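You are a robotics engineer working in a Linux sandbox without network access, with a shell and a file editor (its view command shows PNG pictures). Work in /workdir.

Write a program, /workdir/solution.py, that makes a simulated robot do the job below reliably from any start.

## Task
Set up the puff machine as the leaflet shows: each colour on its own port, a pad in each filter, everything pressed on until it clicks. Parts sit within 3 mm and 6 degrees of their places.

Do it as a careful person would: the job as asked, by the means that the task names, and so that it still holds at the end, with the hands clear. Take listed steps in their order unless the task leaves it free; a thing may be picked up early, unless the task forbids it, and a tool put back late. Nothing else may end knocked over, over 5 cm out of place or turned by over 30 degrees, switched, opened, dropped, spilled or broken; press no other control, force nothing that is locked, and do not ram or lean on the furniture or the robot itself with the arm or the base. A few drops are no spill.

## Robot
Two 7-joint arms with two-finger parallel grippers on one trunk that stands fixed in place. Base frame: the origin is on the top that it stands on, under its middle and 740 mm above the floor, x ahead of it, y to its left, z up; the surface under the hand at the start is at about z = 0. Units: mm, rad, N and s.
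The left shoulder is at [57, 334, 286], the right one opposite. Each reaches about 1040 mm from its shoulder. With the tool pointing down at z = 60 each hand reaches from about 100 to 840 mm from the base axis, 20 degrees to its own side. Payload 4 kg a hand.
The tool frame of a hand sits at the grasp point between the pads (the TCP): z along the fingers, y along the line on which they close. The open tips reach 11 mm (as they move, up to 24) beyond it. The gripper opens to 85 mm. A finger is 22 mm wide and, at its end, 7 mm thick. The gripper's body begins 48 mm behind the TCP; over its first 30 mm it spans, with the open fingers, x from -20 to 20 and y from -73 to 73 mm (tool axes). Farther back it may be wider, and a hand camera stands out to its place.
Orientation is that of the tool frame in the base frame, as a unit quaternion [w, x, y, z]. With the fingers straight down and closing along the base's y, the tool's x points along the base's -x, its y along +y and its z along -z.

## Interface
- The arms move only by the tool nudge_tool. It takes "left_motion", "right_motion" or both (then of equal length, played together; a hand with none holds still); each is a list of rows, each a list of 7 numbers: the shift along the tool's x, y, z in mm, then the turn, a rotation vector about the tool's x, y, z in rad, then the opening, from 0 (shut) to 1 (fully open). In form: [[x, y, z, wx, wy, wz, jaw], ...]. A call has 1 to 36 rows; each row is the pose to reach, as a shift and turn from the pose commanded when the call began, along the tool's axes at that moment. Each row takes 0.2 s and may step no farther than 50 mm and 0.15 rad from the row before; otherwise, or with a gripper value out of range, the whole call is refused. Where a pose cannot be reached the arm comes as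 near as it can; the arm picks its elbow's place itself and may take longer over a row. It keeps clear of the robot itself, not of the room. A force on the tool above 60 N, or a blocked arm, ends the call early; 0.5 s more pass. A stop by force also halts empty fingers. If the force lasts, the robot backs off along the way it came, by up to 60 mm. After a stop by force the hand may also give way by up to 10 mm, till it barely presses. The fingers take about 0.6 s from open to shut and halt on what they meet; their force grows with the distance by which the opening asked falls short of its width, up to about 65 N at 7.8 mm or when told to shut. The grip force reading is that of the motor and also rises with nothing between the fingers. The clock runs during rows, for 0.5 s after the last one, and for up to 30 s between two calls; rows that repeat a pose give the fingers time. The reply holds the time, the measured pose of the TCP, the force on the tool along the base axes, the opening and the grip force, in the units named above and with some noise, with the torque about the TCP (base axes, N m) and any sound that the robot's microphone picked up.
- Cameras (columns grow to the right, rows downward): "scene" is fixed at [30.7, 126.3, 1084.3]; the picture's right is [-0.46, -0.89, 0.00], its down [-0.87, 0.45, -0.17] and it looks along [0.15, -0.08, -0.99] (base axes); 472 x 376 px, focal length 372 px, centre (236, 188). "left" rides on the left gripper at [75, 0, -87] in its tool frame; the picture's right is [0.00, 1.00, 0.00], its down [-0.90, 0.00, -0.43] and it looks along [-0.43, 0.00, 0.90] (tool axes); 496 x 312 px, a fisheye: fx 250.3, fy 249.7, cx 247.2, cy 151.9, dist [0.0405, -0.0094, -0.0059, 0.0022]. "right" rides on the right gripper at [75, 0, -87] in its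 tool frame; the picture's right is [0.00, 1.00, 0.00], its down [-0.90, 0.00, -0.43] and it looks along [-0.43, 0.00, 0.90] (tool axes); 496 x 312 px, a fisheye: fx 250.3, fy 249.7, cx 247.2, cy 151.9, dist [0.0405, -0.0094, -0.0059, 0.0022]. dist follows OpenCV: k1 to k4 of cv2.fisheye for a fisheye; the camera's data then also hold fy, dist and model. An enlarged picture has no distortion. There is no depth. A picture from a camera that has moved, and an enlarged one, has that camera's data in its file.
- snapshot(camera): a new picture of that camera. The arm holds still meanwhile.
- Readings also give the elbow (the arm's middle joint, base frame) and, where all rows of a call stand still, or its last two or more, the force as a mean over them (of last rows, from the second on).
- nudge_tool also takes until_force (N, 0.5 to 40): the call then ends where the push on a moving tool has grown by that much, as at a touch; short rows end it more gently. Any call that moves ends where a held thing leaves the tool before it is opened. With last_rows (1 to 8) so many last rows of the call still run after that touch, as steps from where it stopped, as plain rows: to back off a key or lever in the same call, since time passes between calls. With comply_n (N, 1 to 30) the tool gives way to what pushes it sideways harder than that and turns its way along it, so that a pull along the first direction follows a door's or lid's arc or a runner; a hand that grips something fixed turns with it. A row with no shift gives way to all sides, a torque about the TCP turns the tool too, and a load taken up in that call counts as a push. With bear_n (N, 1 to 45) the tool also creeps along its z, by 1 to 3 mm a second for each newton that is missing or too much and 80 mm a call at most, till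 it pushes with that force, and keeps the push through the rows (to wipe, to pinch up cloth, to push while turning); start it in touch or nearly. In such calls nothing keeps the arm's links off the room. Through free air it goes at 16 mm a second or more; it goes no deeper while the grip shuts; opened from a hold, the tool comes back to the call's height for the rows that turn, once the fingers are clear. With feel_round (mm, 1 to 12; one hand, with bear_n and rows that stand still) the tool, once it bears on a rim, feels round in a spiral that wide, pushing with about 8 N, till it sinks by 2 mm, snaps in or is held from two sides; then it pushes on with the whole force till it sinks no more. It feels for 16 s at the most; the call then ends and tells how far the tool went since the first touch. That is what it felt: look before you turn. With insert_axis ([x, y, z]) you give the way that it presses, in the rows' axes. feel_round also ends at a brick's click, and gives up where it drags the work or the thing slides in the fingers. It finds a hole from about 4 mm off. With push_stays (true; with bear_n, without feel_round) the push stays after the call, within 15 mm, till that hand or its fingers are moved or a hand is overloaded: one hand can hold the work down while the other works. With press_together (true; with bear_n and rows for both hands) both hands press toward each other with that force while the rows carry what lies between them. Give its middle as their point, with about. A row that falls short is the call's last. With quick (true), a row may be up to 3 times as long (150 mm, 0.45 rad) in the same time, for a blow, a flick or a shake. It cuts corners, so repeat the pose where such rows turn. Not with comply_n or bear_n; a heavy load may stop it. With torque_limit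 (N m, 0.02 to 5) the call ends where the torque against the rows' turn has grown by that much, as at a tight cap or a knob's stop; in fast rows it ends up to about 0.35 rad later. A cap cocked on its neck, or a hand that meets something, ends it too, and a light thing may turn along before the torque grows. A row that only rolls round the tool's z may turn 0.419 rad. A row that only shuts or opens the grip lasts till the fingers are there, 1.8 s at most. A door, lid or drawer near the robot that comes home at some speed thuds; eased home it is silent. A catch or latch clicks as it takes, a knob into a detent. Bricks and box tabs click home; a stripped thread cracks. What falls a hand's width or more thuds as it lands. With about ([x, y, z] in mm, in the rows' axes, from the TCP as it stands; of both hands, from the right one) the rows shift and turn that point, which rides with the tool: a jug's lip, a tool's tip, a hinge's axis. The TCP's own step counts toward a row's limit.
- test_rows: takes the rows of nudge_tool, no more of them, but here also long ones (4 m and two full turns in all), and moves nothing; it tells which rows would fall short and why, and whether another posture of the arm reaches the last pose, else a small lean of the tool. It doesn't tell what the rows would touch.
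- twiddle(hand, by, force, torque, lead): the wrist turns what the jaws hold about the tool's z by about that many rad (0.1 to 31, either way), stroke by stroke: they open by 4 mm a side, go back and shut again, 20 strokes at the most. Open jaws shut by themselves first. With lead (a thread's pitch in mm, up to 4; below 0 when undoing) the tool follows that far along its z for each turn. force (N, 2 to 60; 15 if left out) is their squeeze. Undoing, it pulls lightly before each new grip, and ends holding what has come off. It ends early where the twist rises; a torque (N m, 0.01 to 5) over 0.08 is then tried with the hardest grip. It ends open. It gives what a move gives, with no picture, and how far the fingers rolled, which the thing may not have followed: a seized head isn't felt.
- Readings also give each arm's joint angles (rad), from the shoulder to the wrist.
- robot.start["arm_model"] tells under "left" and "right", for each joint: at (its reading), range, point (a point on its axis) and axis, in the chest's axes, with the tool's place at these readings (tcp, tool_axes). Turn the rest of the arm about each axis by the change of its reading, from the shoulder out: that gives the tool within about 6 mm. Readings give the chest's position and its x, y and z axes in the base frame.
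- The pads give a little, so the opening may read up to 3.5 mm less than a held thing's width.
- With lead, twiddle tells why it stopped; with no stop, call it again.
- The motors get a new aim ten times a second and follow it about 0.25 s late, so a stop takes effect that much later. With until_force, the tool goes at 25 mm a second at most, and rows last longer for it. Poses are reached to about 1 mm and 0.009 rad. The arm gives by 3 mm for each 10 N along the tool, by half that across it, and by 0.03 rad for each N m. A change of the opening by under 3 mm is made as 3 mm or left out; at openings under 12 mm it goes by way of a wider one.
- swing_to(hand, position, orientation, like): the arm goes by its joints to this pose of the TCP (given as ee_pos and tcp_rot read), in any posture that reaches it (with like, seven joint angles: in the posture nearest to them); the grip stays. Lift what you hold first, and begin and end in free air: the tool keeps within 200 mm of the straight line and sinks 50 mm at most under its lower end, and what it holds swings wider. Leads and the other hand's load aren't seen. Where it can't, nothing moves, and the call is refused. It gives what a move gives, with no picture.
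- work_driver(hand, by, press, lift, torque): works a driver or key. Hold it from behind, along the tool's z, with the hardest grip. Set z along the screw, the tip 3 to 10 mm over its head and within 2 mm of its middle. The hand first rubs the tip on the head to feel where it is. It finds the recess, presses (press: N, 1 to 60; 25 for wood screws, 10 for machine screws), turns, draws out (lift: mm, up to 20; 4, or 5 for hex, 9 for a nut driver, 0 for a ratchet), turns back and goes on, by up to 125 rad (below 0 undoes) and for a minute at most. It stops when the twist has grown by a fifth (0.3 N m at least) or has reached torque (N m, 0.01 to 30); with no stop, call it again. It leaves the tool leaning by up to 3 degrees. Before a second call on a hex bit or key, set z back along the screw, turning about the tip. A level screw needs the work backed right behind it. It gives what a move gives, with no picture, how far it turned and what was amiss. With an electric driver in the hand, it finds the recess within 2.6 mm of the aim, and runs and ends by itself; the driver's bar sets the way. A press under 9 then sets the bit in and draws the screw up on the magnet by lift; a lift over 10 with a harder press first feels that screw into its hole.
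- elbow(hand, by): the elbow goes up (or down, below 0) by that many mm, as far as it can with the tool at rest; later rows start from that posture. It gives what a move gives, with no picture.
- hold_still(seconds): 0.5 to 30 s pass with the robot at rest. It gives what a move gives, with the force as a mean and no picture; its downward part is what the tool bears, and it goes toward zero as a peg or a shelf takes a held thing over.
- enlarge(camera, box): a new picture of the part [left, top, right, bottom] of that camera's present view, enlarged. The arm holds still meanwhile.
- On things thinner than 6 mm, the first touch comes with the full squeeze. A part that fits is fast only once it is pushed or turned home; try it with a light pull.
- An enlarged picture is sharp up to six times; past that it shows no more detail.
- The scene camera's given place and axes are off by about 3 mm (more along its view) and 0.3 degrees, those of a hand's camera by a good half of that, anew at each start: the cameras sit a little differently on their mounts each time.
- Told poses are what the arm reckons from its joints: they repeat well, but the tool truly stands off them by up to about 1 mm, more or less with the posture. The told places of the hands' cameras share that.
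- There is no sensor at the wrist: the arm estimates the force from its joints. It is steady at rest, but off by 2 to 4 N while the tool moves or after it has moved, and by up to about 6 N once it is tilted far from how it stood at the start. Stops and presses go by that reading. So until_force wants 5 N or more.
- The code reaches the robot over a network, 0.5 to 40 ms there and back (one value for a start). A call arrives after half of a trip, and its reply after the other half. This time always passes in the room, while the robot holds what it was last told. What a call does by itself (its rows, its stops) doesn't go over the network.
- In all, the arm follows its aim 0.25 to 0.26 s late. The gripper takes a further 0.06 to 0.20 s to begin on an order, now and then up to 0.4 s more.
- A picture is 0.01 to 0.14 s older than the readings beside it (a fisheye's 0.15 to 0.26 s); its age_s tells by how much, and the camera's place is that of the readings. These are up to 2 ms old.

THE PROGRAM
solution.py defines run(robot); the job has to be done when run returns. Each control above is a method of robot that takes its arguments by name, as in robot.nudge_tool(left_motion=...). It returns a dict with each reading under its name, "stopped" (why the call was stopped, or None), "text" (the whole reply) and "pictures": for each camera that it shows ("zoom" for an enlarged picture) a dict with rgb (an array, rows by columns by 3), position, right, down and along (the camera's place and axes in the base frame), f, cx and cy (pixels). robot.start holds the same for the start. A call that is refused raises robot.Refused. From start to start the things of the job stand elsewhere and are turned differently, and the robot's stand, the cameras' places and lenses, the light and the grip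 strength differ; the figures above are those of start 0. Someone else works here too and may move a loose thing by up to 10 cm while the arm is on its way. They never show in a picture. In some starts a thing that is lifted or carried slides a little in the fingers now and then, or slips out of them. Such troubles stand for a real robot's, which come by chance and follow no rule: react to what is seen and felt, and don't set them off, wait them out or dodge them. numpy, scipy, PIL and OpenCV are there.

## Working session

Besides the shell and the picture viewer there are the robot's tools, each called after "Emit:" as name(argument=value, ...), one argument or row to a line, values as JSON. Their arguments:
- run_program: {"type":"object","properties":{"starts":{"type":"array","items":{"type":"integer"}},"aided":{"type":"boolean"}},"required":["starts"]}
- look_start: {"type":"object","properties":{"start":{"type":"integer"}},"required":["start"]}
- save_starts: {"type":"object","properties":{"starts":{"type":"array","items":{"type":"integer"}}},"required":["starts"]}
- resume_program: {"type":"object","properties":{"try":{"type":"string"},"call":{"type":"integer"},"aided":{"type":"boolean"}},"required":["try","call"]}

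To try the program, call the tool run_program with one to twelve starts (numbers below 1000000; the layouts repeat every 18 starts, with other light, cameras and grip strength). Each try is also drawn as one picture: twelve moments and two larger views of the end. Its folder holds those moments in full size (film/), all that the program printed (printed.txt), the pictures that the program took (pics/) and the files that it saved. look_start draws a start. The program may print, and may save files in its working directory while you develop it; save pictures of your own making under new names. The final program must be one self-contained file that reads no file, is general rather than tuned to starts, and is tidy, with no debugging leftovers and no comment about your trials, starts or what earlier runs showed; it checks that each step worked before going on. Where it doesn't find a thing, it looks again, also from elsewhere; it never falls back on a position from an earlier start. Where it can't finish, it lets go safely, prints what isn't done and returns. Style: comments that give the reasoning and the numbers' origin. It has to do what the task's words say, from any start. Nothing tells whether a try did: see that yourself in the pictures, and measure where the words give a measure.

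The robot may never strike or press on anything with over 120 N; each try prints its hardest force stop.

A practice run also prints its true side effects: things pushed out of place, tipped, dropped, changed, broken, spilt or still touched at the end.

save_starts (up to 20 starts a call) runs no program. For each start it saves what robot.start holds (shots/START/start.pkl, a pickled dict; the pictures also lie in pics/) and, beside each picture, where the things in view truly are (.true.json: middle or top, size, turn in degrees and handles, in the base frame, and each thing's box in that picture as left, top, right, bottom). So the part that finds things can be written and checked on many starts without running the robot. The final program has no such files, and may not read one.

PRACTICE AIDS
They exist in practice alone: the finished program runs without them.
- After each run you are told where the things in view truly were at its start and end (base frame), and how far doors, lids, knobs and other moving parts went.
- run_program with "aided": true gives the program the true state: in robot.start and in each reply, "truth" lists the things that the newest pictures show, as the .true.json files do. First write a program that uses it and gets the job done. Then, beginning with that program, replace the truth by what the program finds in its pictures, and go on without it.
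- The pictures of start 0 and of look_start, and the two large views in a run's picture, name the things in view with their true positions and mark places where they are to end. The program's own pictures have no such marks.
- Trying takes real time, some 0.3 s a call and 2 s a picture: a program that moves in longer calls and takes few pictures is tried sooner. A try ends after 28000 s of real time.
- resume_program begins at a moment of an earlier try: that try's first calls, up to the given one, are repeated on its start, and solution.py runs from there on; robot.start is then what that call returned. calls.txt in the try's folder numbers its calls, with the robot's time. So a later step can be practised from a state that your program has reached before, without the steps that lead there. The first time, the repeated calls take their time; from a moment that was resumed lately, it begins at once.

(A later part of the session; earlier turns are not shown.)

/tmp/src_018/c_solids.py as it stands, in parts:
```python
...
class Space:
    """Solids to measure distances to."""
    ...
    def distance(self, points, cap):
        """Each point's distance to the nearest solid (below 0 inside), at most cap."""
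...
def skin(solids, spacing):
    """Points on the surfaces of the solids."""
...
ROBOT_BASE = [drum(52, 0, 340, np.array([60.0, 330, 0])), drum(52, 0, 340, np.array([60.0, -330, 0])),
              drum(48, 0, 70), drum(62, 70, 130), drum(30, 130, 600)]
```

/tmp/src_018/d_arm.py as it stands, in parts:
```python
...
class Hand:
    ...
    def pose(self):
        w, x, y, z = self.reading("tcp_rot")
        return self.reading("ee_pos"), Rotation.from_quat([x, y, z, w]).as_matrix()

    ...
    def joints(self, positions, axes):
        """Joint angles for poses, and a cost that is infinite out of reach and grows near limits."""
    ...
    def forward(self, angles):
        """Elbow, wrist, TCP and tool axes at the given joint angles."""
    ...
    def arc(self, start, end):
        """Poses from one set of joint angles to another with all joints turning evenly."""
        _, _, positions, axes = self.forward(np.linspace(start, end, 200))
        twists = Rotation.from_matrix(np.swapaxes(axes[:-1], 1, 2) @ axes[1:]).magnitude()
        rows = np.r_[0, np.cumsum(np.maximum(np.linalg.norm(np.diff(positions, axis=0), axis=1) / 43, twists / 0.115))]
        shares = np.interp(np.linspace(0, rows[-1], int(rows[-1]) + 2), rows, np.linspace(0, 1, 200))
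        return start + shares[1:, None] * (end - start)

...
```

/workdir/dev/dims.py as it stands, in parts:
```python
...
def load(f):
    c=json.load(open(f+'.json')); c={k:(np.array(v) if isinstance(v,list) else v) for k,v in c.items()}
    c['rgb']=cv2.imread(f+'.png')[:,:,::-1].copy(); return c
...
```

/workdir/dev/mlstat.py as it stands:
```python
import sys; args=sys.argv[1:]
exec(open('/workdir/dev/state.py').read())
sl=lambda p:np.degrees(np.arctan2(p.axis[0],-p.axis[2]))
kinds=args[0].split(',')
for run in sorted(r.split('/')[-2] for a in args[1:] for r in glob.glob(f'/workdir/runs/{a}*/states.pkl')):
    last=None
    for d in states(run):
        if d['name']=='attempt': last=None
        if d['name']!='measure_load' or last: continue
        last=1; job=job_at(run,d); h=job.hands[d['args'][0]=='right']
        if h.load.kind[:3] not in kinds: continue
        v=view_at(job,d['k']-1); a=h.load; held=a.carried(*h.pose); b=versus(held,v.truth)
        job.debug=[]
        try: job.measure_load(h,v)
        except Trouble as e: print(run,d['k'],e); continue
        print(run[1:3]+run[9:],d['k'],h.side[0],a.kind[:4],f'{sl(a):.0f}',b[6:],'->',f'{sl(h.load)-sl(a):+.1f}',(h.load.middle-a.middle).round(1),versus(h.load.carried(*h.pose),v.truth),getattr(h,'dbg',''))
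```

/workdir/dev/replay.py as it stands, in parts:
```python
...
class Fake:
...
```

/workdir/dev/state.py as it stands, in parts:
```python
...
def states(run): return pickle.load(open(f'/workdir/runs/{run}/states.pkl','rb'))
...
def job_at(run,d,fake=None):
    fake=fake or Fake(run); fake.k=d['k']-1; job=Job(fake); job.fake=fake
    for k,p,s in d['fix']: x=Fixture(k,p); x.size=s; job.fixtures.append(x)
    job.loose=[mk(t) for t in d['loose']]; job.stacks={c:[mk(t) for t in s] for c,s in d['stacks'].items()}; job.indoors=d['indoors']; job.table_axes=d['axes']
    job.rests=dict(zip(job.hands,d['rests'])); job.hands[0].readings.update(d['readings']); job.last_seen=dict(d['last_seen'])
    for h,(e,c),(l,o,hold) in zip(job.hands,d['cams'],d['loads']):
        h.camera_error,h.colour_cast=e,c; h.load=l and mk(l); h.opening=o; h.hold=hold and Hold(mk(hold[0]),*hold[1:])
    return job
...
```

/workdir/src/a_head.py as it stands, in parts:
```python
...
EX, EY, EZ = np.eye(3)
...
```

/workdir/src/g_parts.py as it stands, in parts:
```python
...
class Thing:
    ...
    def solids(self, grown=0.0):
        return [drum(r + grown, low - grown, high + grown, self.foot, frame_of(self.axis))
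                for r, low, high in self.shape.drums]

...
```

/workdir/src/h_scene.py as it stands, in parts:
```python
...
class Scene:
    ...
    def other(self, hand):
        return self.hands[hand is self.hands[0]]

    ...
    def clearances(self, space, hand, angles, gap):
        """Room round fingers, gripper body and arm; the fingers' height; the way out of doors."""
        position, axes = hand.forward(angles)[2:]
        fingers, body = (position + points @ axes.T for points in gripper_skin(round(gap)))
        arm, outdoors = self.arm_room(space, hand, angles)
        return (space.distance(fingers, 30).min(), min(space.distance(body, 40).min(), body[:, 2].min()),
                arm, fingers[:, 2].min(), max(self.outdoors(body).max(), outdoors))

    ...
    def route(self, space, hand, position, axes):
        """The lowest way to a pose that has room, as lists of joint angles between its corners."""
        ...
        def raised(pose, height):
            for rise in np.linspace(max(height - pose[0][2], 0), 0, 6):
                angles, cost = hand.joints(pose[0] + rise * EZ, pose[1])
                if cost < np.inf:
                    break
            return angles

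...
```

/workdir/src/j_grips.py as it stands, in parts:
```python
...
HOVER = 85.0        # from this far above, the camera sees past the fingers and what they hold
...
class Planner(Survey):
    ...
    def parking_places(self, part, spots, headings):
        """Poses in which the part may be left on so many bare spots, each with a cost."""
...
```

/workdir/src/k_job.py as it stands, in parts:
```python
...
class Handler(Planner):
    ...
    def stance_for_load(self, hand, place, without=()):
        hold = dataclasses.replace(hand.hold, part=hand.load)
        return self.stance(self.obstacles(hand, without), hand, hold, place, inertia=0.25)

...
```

```bash
cd /workdir && cat dev/lib.py dev/replay.py dev/pics.py; sed -n 1,75p src/f_fixtures.py; python dev/pics.py 2 1.0 019_start1 347 && echo ok
```

```text
import sys,json,glob,pickle,time
sys.path.insert(0,'/workdir/dev')
for f in sorted(glob.glob('/workdir/src/*.py')): exec(compile(open(f).read(),f,'exec'))
np.set_printoptions(precision=2,suppress=True,linewidth=170)
def tile(ims,cols):
    ims=[cv2.cvtColor(i,cv2.COLOR_GRAY2BGR) if i.ndim==2 else i for i in ims]
    H=max(i.shape[0] for i in ims); W=max(i.shape[1] for i in ims); rows=(len(ims)+cols-1)//cols
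    M=np.zeros((rows*H,cols*W,3),np.uint8)
    for k,i in enumerate(ims): M[k//cols*H:k//cols*H+i.shape[0],k%cols*W:k%cols*W+i.shape[1]]=i
    return M
def u8(a,s=1,o=0): return np.clip(a*s+o,0,255).astype(np.uint8)
def pano(run):
    out,truth=pickle.load(open(glob.glob(f'/workdir/runs/{run}/out.pkl')[0],'rb')); rd={}
    hands={s:Hand(None,rd,s) for s in ('left','right')}; views=[]
    for side,pic,st in out:
        rd.update(st); h=hands[side]; o=hands['left' if side=='right' else 'right']
        views.append(View(pic,h,h.solids_in_own_view()+o.solids()+ROBOT_BASE))
    return views,truth,hands
def loadpic(f):
    c=json.load(open(f+'.json')); c={k:(np.array(v) if isinstance(v,list) else v) for k,v in c.items()}
    c['rgb']=cv2.imread(f+'.png')[:,:,::-1].copy(); return c
def cast_of(views):
    px=np.vstack([v.picture['rgb'][(v.free>0)&(v.picture['rgb'].min(2)>40)][::7] for v in views]).astype(float); return np.median(px/px.mean(1,keepdims=True),0)
def wb(views):
    for h in {v.hand for v in views}:
        vs=[v for v in views if v.hand is h]; h.colour_cast=cast_of(vs)
        for v in vs: v.balance(h.colour_cast)
def start_views(s):
    d=pickle.load(open(f'/workdir/shots/{s}/start.pkl','rb')); hands={k:Hand(None,d,k) for k in ('left','right')}; views=[]
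    for k,h in hands.items():
        o=hands['left' if k=='right' else 'right']; views.append(View(d['pictures'][k],h,h.solids_in_own_view()+o.solids()+ROBOT_BASE))
    T={}
    for f in glob.glob(f'/workdir/shots/{s}/pics/*.true.json'):
        for t in json.load(open(f))['things']: T[(t['name'],tuple(t['centre']))]=t
    return views,list(T.values()),hands
def overlay(view,things,blockers=None,sc=1):
    im=view.picture['rgb'][:,:,::-1].copy(); im=u8(255*(im/255.)**0.75)
    for th in things:
        P,M,s,sure,outer=find_edges(th,view,0.7,blockers or Space(ROBOT_BASE[:1]))
        for u,w,o,d in zip(view.project(P),sure,outer,s):
            cv2.circle(im,(int(u[0]),int(u[1])),1,((0,255,255) if o else (255,255,0)) if w>0.5 and abs(d)<0.4 else (255,0,255),-1)
    return im
# offline replay of a logged run: exec after lib
import os
class Diverged(Exception): pass
class Fake:
    class Refused(Exception): pass
    def __init__(s,run,stop=None):
        s.dir=f'/workdir/runs/{run}'; s.log=pickle.load(open(s.dir+'/log.pkl','rb')); s.k=0; s.stop=stop
        files=sorted(f for f in glob.glob(s.dir+'/pics/*.png') if not os.path.basename(f).startswith('000'))
        files.sort(key=lambda f:int(os.path.basename(f).split('_')[0]))
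        s.files={}; 
        for k,r in enumerate(s.log[1:],1):
            if r.get('control') in('snapshot','enlarge') and 'refused' not in r: s.files[k]=files.pop(0)
        s.start=s.log[0]
    def reply(s,k):
        r=dict(s.log[k])
        if k in s.files:
            r['pictures']={n:{**p,'rgb':cv2.imread(s.files[k])[:,:,::-1].copy()} for n,p in r['pictures'].items()}
        return r
    def __getattr__(s,n):
        def f(**a):
            s.k+=1
            if s.k>=len(s.log) or (s.stop and s.k>s.stop) or s.log[s.k]['control']!=n: raise Diverged(f'{s.k} {n}')
            if 'refused' in s.log[s.k]: raise s.Refused(s.log[s.k]['refused'])
            return s.reply(s.k)
        return f
def truth_all(fake):
    T={}
    for r in fake.log:
        for t in r.get('truth',[]): T[(t['name'],tuple(np.round(t['centre'])))]=t
    return list(T.values())
# pics.py run cols scale call... : montage of the pictures taken at (or just after) these calls
import sys; args=sys.argv[1:]
exec(open('/workdir/dev/lib.py').read()); exec(open('/workdir/dev/replay.py').read())
ims=[]; cols,sc=int(args[0]),float(args[1])
for a in args[2:]:
    if '_' in a: fake=Fake(a); continue
    k=min(j for j in fake.files if j>=int(a)); im=cv2.imread(fake.files[k]); im=cv2.resize(im,None,fx=sc,fy=sc,interpolation=cv2.INTER_AREA if sc<1 else cv2.INTER_CUBIC)
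    cv2.putText(im,f'{fake.dir.split("/")[-1]} {k}',(3,12),0,0.45,(0,255,255),1); ims.append(im)
cv2.imwrite('/tmp/a.png',tile(ims,cols))


# ---------------------------------------------------------------- machine, blocks and leaflet

MACHINE = np.array([117.5, 45, 42])         # half length, half width, height
BLOCK = np.array([105, 26, 24])
BLOCK_HOLES = (-90, -70, -45, 0, 45, 70, 90)    # four of these, by which way round it lies
# The leaflet is an A3 board that leans back by 30 degrees; its frame sits at its lower edge.
BOARD = np.array([210, 297])
BOARD_AXES = np.column_stack([EX, (0, 0.5, 0.866), (0, -0.866, 0.5)])


class Fixture:
    """A large thing that stays on the table, at a place (x, y, yaw)."""

    def __init__(self, kind, place):
        self.kind, self.place = kind, np.array(place, float)
        self.origin, self.axes = np.r_[place[:2], 0], about_z(place[2])
        self.size = (MACHINE if kind == "machine" else BLOCK).astype(float)
        self.top = float(self.size[2])

    def carries(self, point):
        """Whether its flat top is under the point."""
        return self.kind != "leaflet" and bool((np.abs((point - self.origin) @ self.axes)[:2] < self.size[:2]).all())

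    def corners(self):
        """Points on the table that it surely covers."""
        xs, ys = ((-200, 200), (0, 150)) if self.kind == "leaflet" else np.outer(self.size[:2], (-1, 1))
        return self.origin + np.array(list(itertools.product(xs, ys, [0]))) @ self.axes.T

    def solids(self):
        local = [box(self.size * (-1, -1, 0), self.size)]
        if self.kind == "machine":          # the tabs that it is screwed down by
            local.append(box((-self.size[0] - 11, -24, 0), (self.size[0] + 11, 24, 5)))
        if self.kind == "leaflet":          # board and stand, with spare room: it is placed less exactly
            local = [box((-216, 0, -12), (216, 303, 6), axes=BOARD_AXES), box((-216, 80, 0), (216, 195, 130))]
        return moved(local, self.origin, self.axes)


def table_grid(cell):
    """Points of the table's plane as far as the arms reach, x down the rows."""
    x, y = np.meshgrid(np.arange(-100, 1150, cell), np.arange(-900, 900, cell), indexing="ij")
    return np.dstack([x, y, 0 * x])


def mosaic(views, images, points, masks=None):
    """The mean of what the views show at the points; near views count most."""
    total, weight = 0, 1e-9
    for k, (view, image) in enumerate(zip(views, images)):
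        seen = view.sample(view.free if masks is None else masks[k], points) > 0.99
        seen = seen * 300 / np.linalg.norm(points - view.eye, axis=-1)
        total, weight = total + seen ** 2 * view.sample(image, points), weight + seen ** 2
    return (total / weight).astype(np.float32)


def rim(half_x, half_y, grown, spacing):
    """Points round a rectangle, pushed outward by grown; their order doesn't depend on that."""
    xs, ys = (np.linspace(-half + 4, half - 4, int(2 * half / spacing) + 1) for half in (half_x, half_y))
    return np.array([(x, side * (half_y + grown), 0) for x in xs for side in (-1, 1)]
                    + [(side * (half_x + grown), y, 0) for y in ys for side in (-1, 1)])


def face(half_x, half_y, spacing):
    return np.array([(x, y, 0) for x in np.arange(-half_x + 4, half_x - 3, spacing)
                     for y in np.arange(-half_y + 4, half_y - 3, spacing)])


def scan(views, images, inside, outside, yaws, cell, masks=None):
    """For each yaw and table cell: how much more the images show inside a pattern than outside."""
    grid = table_grid(cell)
    points = np.vstack([inside, outside])
    weights = np.r_[np.full(len(inside), 1 / len(inside)), np.full(len(outside), -1 / len(outside))]
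    reach = int(np.hypot(points[:, 0], points[:, 1]).max() / cell) + 2
    scores = np.zeros((len(yaws), *grid.shape[:2]), np.float32)
    heights = points[:, 2].round()
ok
```

View /tmp/a.png

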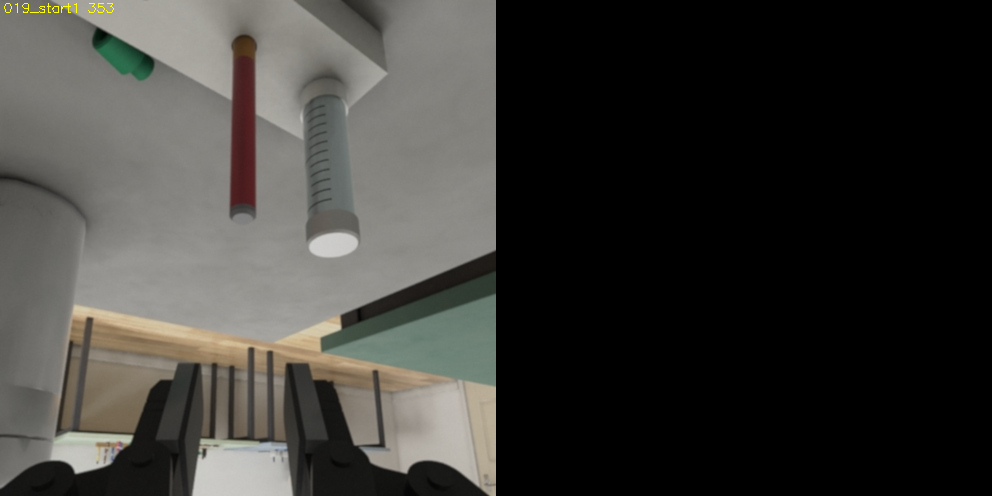

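```bash
cd /workdir && cat > /tmp/q.py <<'E'
exec(open('/workdir/dev/state.py').read())
S=states('019_start1')
for d in S:
    if d['k']>=343: print(d['name'],d['k'],[a[:2] if isinstance(a,tuple) else a for a in d['args']])
d=[d for d in S if d['name']=='attempt' and d['k']==348][0]
job=job_at('019_start1',d)
for f in job.fixtures: print(f.kind,f.place,f.size)
for t in job.loose: print(t,t.middle,t.axis)
E
python /tmp/q.py; ls start0/pics shots | head -40
```

```text
clear_away 343 [None]
attempt 343 ['seal', 'green']
measure 347 [('seal', 'green'), None]
recover 347 []
clear_away 348 [None]
attempt 348 ['seal', 'green']
measure 354 [('e-cigarette', 'red'), None]
clear_away 365 [None]
attempt 365 ['seal', 'green']
measure 371 [('flow tube', 'white'), None]
recover 377 []
recover 377 []
recover 377 []
machine [265.54 -53.44   1.57] [116.35  45.    42.  ]
leaflet [492.   -83.5    4.85] [105.  26.  24.]
block [300.5  224.     1.57] [105.  26.  24.]
block [ 290.   -346.      1.54] [105.  26.  24.]
green e-cigarette [301.04 270.44  56.  ] [ 0.01 -0.01  1.  ]
red e-cigarette [ 288.35 -392.16   56.  ] [0. 0. 1.]
flow tube [ 288.04 -437.3    58.  ] [-0.01  0.01  1.  ]
green seal [ 249.72 -354.68    9.42] [0.41 0.91 0.  ]
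shots:
0
1
10
11
12
13
14
15
16
17
2
3
4
5
6
7
8
9

start0/pics:
000_left.json
000_left.png
000_right.json
000_right.png
000_scene.json
000_scene.png
```

```bash
cd /workdir && grep -n "seal\|TROUBLE" runs/019_start2/trace.txt | cut -c1-160 | head -30; cat > /tmp/q.py <<'E'
exec(open('/workdir/dev/state.py').read())
for run in ('019_start2','019_start3'):
  L=Fake(run).log
  for k,r in enumerate(L):
    a=r.get('args',{})
    for s in('left','right'):
        m=a.get(s+'_motion')
        if m and len(m)==1 and not any(m[0][:6]) and (10<m[0][6]*85<24 or 35.5<m[0][6]*85<36.5):
            print(run,k,s,round(m[0][6]*85,1),[(L[j][s+'_finger_gap'],L[j][s+'_grip_force']) for j in (k,k+1,k+2) if 'clock' in L[j]])
E
python /tmp/q.py
```

```text
8:   red seal q0.84 tilt 90/90 d[-1.7, 0.5, 0.4]
11:   green seal q0.89 tilt 90/90 d[0.2, -1.1, 0.4]
14:  [127] seen red seal q0.88 tilt 90/90 d[-0.0, -0.9, 0.4]
15:  [123] took red seal left slant -90.3 lean 5 gap 15.8 open 35 cost 6.3 foot [21.   0.  22.1]
16:  [143] seen green seal q0.86 tilt 90/90 d[-1.4, -0.2, 0.4]
17:[..148] TROUBLE the fingers shut to 22.0 mm on the green seal
18:  [154] seen green seal q0.80 tilt 90/90 d[-0.1, -0.7, 0.4]
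19:[..159] TROUBLE the fingers shut to 22.3 mm on the green seal
73:  [328] seen red seal q0.82 tilt 90/90 d[-0.3, -1.0, 0.4]
74:  [324] took red seal left slant -90.0 lean 10 gap 15.8 open 35 cost 7.0 foot [21.6  0.  21.4]
75:  [338] load slant -112.6 foot [22.4 -0.2 13.6] gap 15.8 red seal q0.48 tilt 23/1 d[-1.4, 3.1, -2.7]
76:[..338] TROUBLE the red seal can't be fitted as it sits in the fingers
77:  [348] seen red seal q0.84 tilt 90/90 d[-0.3, -1.7, -0.6]
78:  [344] took red seal left slant 59.8 lean 30 gap 15.5 open 35 cost 4.8 foot [-18.5   0.   32.4]
79:  [359] load slant 57.1 foot [-18.6  -0.8  34.4] gap 15.5 red seal q0.60 tilt 2/1 d[0.3, -1.8, 0.9]
85:  [381] inspect red seal q0.45 tilt 4/2 d[-0.5, -1.8, -0.9] [ 2.2 -1.2  0.3] [543.0, 35.0, 102.0]
86:[344..383] done ('seal', 'red') t 627.1
87:  [388] seen green seal q0.83 tilt 90/90 d[-1.3, -0.3, 0.4]
88:[..393] TROUBLE the fingers shut to 22.3 mm on the green seal
89:  [399] seen green seal q0.86 tilt 90/90 d[0.6, -0.9, 0.4]
90:[..404] TROUBLE the fingers shut to 21.6 mm on the green seal
91:  [410] seen green seal q0.83 tilt 90/90 d[-1.4, -0.4, 0.4]
92:[..415] TROUBLE the fingers shut to 22.3 mm on the green seal
93:  [421] seen green seal q0.80 tilt 90/90 d[0.3, -1.6, 0.4]
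94:[..426] TROUBLE the fingers shut to 22.3 mm on the green seal
95:  [432] seen green seal q0.85 tilt 90/90 d[-2.4, -0.3, 0.4]
96:[..437] TROUBLE the fingers shut to 22.0 mm on the green seal
97:  [443] seen green seal q0.83 tilt 90/90 d[-0.1, -1.8, 0.4]
98:[..448] TROUBLE the fingers shut to 22.3 mm on the green seal
99:  [454] seen green seal q0.86 tilt 90/90 d[-1.5, -0.8, 0.4]
019_start2 130 left 14.0 [(15.8, 13.8), (15.8, 14.0), (15.8, 13.7)]
019_start2 146 right 21.0 [(22.0, 11.2), (41.8, 0.2), (41.8, 0.2)]
019_start2 157 left 21.0 [(22.3, 8.7), (40.7, 0.0), (40.7, 0.0)]
019_start2 237 right 36.0 [(40.0, 26.2), (40.0, 25.6), (40.0, 25.4)]
019_start2 258 left 36.0 [(39.6, 27.1), (39.6, 26.5), (39.6, 27.0)]
019_start2 331 left 14.0 [(15.8, 17.3), (15.8, 16.8), (15.8, 17.2)]
019_start2 351 left 14.0 [(15.8, 20.8), (15.5, 16.8), (15.5, 16.3)]
019_start2 362 left 14.0 [(18.7, 41.7), (18.7, 41.8), (35.6, 0.1)]
019_start2 391 right 21.0 [(22.3, 9.4), (40.7, 0.0), (40.7, 0.1)]
019_start2 402 left 21.0 [(21.6, 11.1), (41.0, 0.1), (41.0, 0.1)]
019_start2 413 right 21.0 [(22.3, 8.5), (41.0, 0.1), (41.0, 0.1)]
019_start2 424 left 21.0 [(22.3, 9.6), (40.7, 0.1), (40.7, 0.0)]
019_start2 435 right 21.0 [(22.0, 10.5), (41.8, 0.0), (41.8, 0.0)]
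019_start2 446 left 21.0 [(22.3, 7.8), (41.0, 0.1), (41.0, 0.2)]
019_start2 457 right 21.0 [(22.0, 10.6), (40.7, 0.1), (40.7, 0.0)]
019_start2 468 left 21.0 [(22.0, 10.9), (41.8, 0.2), (41.8, 0.0)]
019_start2 479 right 21.0 [(22.3, 8.5), (40.7, 0.0), (40.7, 0.0)]
019_start2 490 left 21.0 [(22.7, 8.7), (22.3, 0.0), (22.3, 0.0)]
019_start3 188 right 36.0 [(39.5, 23.0), (39.5, 22.9), (39.5, 23.4)]
019_start3 208 right 36.0 [(39.9, 22.2), (39.9, 22.2), (39.9, 23.2)]
019_start3 284 left 14.0 [(16.1, 16.0), (16.1, 15.7), (16.1, 15.4)]
019_start3 322 right 14.0 [(16.4, 12.4), (16.4, 13.7), (16.4, 12.5)]
```

```bash
cd /workdir && cat > /tmp/q.py <<'E'
exec(open('/workdir/dev/state.py').read())
S=states('019_start1')
d=[d for d in S if d['name']=='recover' and d['k']==377][0]
job=job_at('019_start1',d); h=job.hands[0]
print(h.pose,h.angles,h.joints(*h.pose))
space = Space(ROBOT_BASE + job.solids() + job.other(h).solids())
print('other',job.other(h).pose[0],job.other(h).angles)
a=h.joints(*h.pose)[0]
print(job.clearances(space,h,a,h.gap))
for rise in (25,50,100,160,230):
    p,ax=h.pose; an,c=h.joints(p+rise*EZ,ax); print(rise,an,c,np.array(job.clearances(space,h,an,h.gap)))
import time
for pen,place in job.parking_places(h.load,3,8)[:26]:
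    s=job.stance_for_load(h,place)
    if s:
        t=time.time()
        try: job.route(space,h,*s.raised(HOVER)); r='ok'
        except Trouble as e: r=str(e)
        print(pen,place.middle,round(s.cost,1),h.joints(*s.raised(HOVER))[0],r,round(time.time()-t,1))
E
python /tmp/q.py
```

```text
(array([ 292.9, -420.8,  192. ]), array([[ 0.15,  0.96, -0.26],
       [ 0.48, -0.29, -0.83],
       [-0.87, -0.  , -0.5 ]])) [-1.02  0.93  0.03  1.3  -1.5   0.74 -1.15] (array([-1.01,  0.92,  0.  ,  1.3 , -1.49,  0.72, -1.15]), array(0.04))
other [ 136.5 -528.8  400.2] [-1.28 -0.24  0.05  1.76  0.01  1.62 -1.6 ]
(np.float64(30.0), np.float64(40.0), np.float64(58.0), np.float64(170.28939247726885), np.float64(0.0))
25 [-1.01  0.89  0.    1.29 -1.43  0.73 -1.23] 0.0351856636801967 [ 30.    40.    58.   195.29   0.  ]
50 [-1.01  0.85  0.    1.27 -1.37  0.73 -1.31] 0.0351856636801967 [ 30.    40.    58.   220.29   0.  ]
100 [-1.01  0.79  0.    1.21 -1.25  0.76 -1.47] 0.0351856636801967 [ 30.    40.    58.   270.29   0.  ]
160 [-1.01  0.74  0.    1.12 -1.12  0.82 -1.66] 0.0351856636801967 [ 30.    40.    58.   330.29   0.  ]
230 [-1.01  0.7   0.    0.96 -0.97  0.92 -1.88] 0.0351856636801967 [ 30.    40.    58.   400.29   0.  ]
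0 [625.   300.    10.87] 1.1 [ 0.3   0.89  0.    1.25 -0.53  1.22  2.11] the left hand has no clear way to [625. 350. 113.] 0.1
0 [625.   300.    10.87] 1.7 [ 0.27  0.62  0.    1.87 -0.91  0.58  1.81] ok 0.1
0 [625.   300.    10.87] 2.3 [-0.39  0.65  0.    1.8   0.84  0.67 -1.85] the left hand has no clear way to [590. 265. 113.] 0.1
2 [625.  300.   19.3] 360.5 [-0.18  1.19  0.    0.46  0.18  1.81  2.88] the left hand has no clear way to [670. 274. 131.] 0.1
2 [625.  300.   19.3] 2.6 [ 0.45  0.88  0.    1.4  -0.76  1.14 -2.77] the left hand has no clear way to [620. 384. 112.] 0.1
2 [625.  300.   19.3] 0.8 [ 0.16  0.78  0.    1.29 -0.29  1.13  1.87] ok 0.1
2 [625.  300.   19.3] 0.8 [ 0.16  0.65  0.    1.56 -0.34  0.86  1.13] ok 0.1
2 [625.  300.   19.3] 1.7 [-0.34  0.6   0.    1.75  0.6   0.71 -0.65] the left hand has no clear way to [578. 266. 128.] 0.1
2 [625.  300.   19.3] 0.7 [-0.24  0.62  0.    1.62  0.32  0.79 -1.24] the left hand has no clear way to [594. 269. 134.] 0.1
2 [625.  300.   19.3] 3.5 [-0.5   0.6   0.    2.08  1.51  0.57  2.56] ok 0.2
2 [625.  300.   19.3] 16.9 [-0.26  0.93  0.    1.01  0.27  1.37 -2.76] the left hand has no clear way to [644. 256. 132.] 0.1
4 [625.   300.    27.81] 4.5 [-0.15  0.84  0.    1.08  0.16  1.25  2.85] the left hand has no clear way to [661. 284. 151.] 0.1
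4 [625.   300.    27.81] 1.1 [ 0.03  0.74  0.    1.27 -0.06  1.08  2.46] ok 0.1
4 [625.   300.    27.81] 0.7 [0.01 0.73 0.   1.29 0.   1.12 1.58] ok 0.1
4 [625.   300.    27.81] 0.5 [-0.01  0.68  0.    1.39  0.    1.07  0.77] ok 0.1
4 [625.   300.    27.81] 0.4 [-0.06  0.66  0.    1.43 -0.    1.05 -0.06] ok 0.1
4 [625.   300.    27.81] 0.4 [-0.1   0.69  0.    1.38 -0.    1.08 -0.89] ok 0.1
4 [625.   300.    27.81] 0.4 [-0.11  0.74  0.    1.27 -0.    1.13 -1.68] ok 0.1
4 [625.   300.    27.81] 0.5 [-0.13  0.75  0.    1.25  0.07  1.09 -2.56] ok 0.1
```

```bash
cd /workdir && cat >> /tmp/q.py <<'E'
print('----')
pen,place=[(p,pl) for p,pl in job.parking_places(h.load,3,8) if job.stance_for_load(h,pl)][0]
s=job.stance_for_load(h,place); last=h.joints(*s.raised(HOVER))[0]
print(np.array(job.clearances(space,h,last,h.gap)))
for a in h.arc(h.joints(*h.pose)[0],last)[::3]:
    _,_,tcp,tool=h.forward(a); pts=tcp+skin(h.load.solids(),12)@tool.T
    print(tcp,np.array(job.clearances(space,h,a,h.gap)),space.distance(pts,30).min())
import cProfile; cProfile.run('''
try: job.route(space,h,*s.raised(HOVER))
except Trouble as e: print(e)
''',sort='cumtime')
E
python /tmp/q.py | sed -n '/----/,$p' | head -40 | cut -c1-150
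```

```text
----
[30.   40.   58.   86.61  0.  ]
[ 318.77 -406.88  190.25] [ 30.    40.    58.   166.61   0.  ] 30.0
[ 393.36 -357.78  183.99] [ 30.    40.    58.   155.51   0.  ] 30.0
[ 462.24 -297.61  176.33] [ 30.   40.   58.  145.1   0. ] 30.0
[ 523.74 -226.44  167.46] [ 30.    -8.4   40.96 135.7    0.  ] -8.27972854859975
[ 575.96 -144.52  157.67] [ -8.89  -8.98  -6.69 127.61   0.  ] -20.96173255139618
[616.7  -52.37 147.3 ] [-14.78  -8.99 -27.64 115.22   6.07] -18.587225873612397
[643.45  49.04 136.8 ] [-23.56  -8.84  -4.96 104.55  23.94] -18.895883280232383
[653.45 158.15 126.76] [-16.99  10.24  58.    96.05  22.13] -10.67799077717276
[643.78 272.45 117.91] [30.   40.   58.   89.67  4.38] 18.5981708808421
the left hand has no clear way to [625. 350. 113.]
         28881 function calls (28878 primitive calls) in 0.075 seconds

   Ordered by: cumulative time

   ncalls  tottime  percall  cumtime  percall filename:lineno(function)
        1    0.000    0.000    0.075    0.075 {built-in method builtins.exec}
        1    0.000    0.000    0.074    0.074 <string>:1(<module>)
        1    0.000    0.000    0.074    0.074 h_scene.py:88(route)
        6    0.002    0.000    0.032    0.005 h_scene.py:109(ways)
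       22    0.000    0.000    0.030    0.001 h_scene.py:94(room)
      228    0.011    0.000    0.026    0.000 d_arm.py:62(joints)
       22    0.000    0.000    0.023    0.001 h_scene.py:53(clearances)
       88    0.001    0.000    0.015    0.000 c_solids.py:37(distance)
       78    0.003    0.000    0.012    0.000 d_arm.py:82(forward)
       22    0.000    0.000    0.010    0.000 h_scene.py:46(arm_room)
       12    0.002    0.000    0.010    0.001 d_arm.py:159(arc)
     1218    0.009    0.000    0.009    0.000 a_head.py:39(turn)
      756    0.001    0.000    0.009    0.000 d_arm.py:13(about_z)
      126    0.006    0.000    0.009    0.000 c_solids.py:29(_distances)
     1752    0.007    0.000    0.007    0.000 {method 'reduce' of 'numpy.ufunc' objects}
      531    0.003    0.000    0.005    0.000 _linalg.py:2623(norm)
      462    0.001    0.000    0.005    0.000 d_arm.py:17(about_y)
      118    0.002    0.000    0.003    0.000 function_base.py:26(linspace)
      813    0.001    0.000    0.003    0.000 fromnumeric.py:51(_wrapfunc)
      456    0.001    0.000    0.003    0.000 fromnumeric.py:2241(clip)
     1218    0.003    0.000    0.003    0.000 {method 'outer' of 'numpy.ufunc' objects}
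      363    0.000    0.000    0.003    0.000 {method 'max' of 'numpy.ndarray' objects}
      363    0.000    0.000    0.003    0.000 _methods.py:41(_amax)
```

```bash
cd /workdir && python dev/mlstat.py sea,e-c 018 019 | cut -c1-170
```

```text
181 737 l seal 60 tilt 0.2/1 d[-0.0, 0.1, 1.2] -> +0.2 [-1.2 -0.8 -0.3] q0.59 tilt 0.1/1 d[1.2, -0.2, 0.3] [np.float64(0.7), np.float64(0.7)]
181 773 r e-ci -15 tilt 0.1/0 d[-0.1, 0.2, -0.1] -> -0.1 [0.2 0.4 0.7] q0.81 tilt 0.0/0 d[-0.1, -0.1, -0.8] [np.float64(0.74), np.float64(0.79)]
183 507 l seal 60 tilt 0.2/1 d[-0.1, 0.2, -0.4] -> +4.0 [-2.3 -1.4  0.8] q0.72 tilt 3.9/1 d[0.8, -0.9, -2.8] [np.float64(0.56), np.float64(0.78)]
183 544 r e-ci -15 tilt 0.2/0 d[1.1, 0.3, -0.3] -> +0.7 [-0.6  0.5  0.3] q0.78 tilt 0.9/0 d[0.6, -0.4, -0.5] [np.float64(0.72), np.float64(0.81)]
185 283 r seal 90 tilt 0.2/0 d[1.1, -0.4, 0.9] -> -3.4 [-2.   0.4  1.8] q0.73 tilt 3.5/0 d[0.1, 1.2, -1.2] [np.float64(0.56), np.float64(0.83)]
185 321 l seal -75 tilt 0.1/0 d[-0.0, 0.1, -1.0] -> +3.8 [-2.6 -1.9  2. ] q0.61 tilt 4.0/0 d[-3.0, -1.0, 1.0] [np.float64(0.51), np.float64(0.72)]
185 357 l e-ci 15 tilt 0.3/1 d[-0.6, 0.9, 0.1] -> +1.4 [-1.1  0.5 -1.2] q0.79 tilt 1.2/1 d[-1.0, 2.3, 0.9] [np.float64(0.45), np.float64(0.87)]
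185 528 l e-ci -15 tilt 0.2/0 d[-1.6, 1.3, -0.9] -> -0.7 [-0.5 -1.3  0.8] q0.87 tilt 0.7/0 d[-1.7, 2.8, -1.6] [np.float64(0.71), np.float64(0.85)]
191 320 l seal 60 tilt 0.1/0 d[-0.0, -0.0, 1.8] -> +0.1 [-1.2 -0.9 -0.2] q0.60 tilt 0.1/0 d[1.1, -0.4, 0.9] [np.float64(0.64), np.float64(0.71)]
192 338 l seal -90 tilt 0.1/1 d[-0.5, 0.3, -0.9] -> -22.6 [ 1.8 -0.2 -3. ] q0.48 tilt 22.5/1 d[-1.4, 3.1, -2.7] [np.float64(0.28), np.float64(0.7)]
192 359 l seal 60 tilt 0.3/1 d[0.1, -0.5, 2.0] -> -2.7 [-0.4 -0.8  1.5] q0.60 tilt 2.5/1 d[0.3, -1.8, 0.9] [np.float64(0.5), np.float64(0.65)]
193 291 l seal 60 tilt 0.0/0 d[-0.4, 0.3, -1.3] -> +0.2 [-1.1 -1.3 -0.3] q0.62 tilt 0.2/0 d[0.8, -0.5, -2.1] [np.float64(0.66), np.float64(0.69)]
193 328 r seal 60 tilt 0.2/2 d[1.1, -0.0, 2.1] -> -5.7 [-3.4 -0.6  2.8] q0.67 tilt 5.9/2 d[0.1, -0.2, -2.2] [np.float64(0.37), np.float64(0.65)]
193 370 r e-ci -15 tilt 0.4/1 d[-0.1, 0.3, 0.3] -> -0.1 [0.1 0.6 0.5] q0.82 tilt 0.4/1 d[0.3, -0.1, -0.1] [np.float64(0.77)]
193 401 l e-ci -15 tilt 0.4/1 d[1.8, -0.4, -0.4] -> -1.7 [-0.2 -0.1 -3.8] q0.80 tilt 2.0/1 d[2.6, -0.2, 3.3] [np.float64(0.7), np.float64(0.86)]
195 287 r seal 90 tilt 0.4/1 d[0.7, -0.5, 0.5] -> -0.7 [-2.6  0.3  2. ] q0.68 tilt 1.1/1 d[-0.5, 1.2, -2.1] [np.float64(0.59), np.float64(0.83)]
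195 378 l seal -75 tilt 0.1/0 d[-0.2, -0.0, 0.7] -> +5.4 [-1.4 -2.   2. ] q0.57 tilt 5.5/0 d[-3.1, -0.7, 1.5] [np.float64(0.45), np.float64(0.67)]
195 432 r e-ci -15 tilt 0.2/1 d[1.0, -0.5, -0.1] -> -0.2 [ 0.2 -0.7  0.4] q0.71 tilt 0.3/1 d[1.0, 0.1, -0.5] [np.float64(0.74), np.float64(0.84)]
195 453 l e-ci -15 tilt 0.3/1 d[-1.4, 0.7, -0.0] -> -0.4 [ 0.3 -1.7  0.4] q0.81 tilt 0.7/1 d[-0.7, 2.3, -0.5] [np.float64(0.67), np.float64(0.76)]
```

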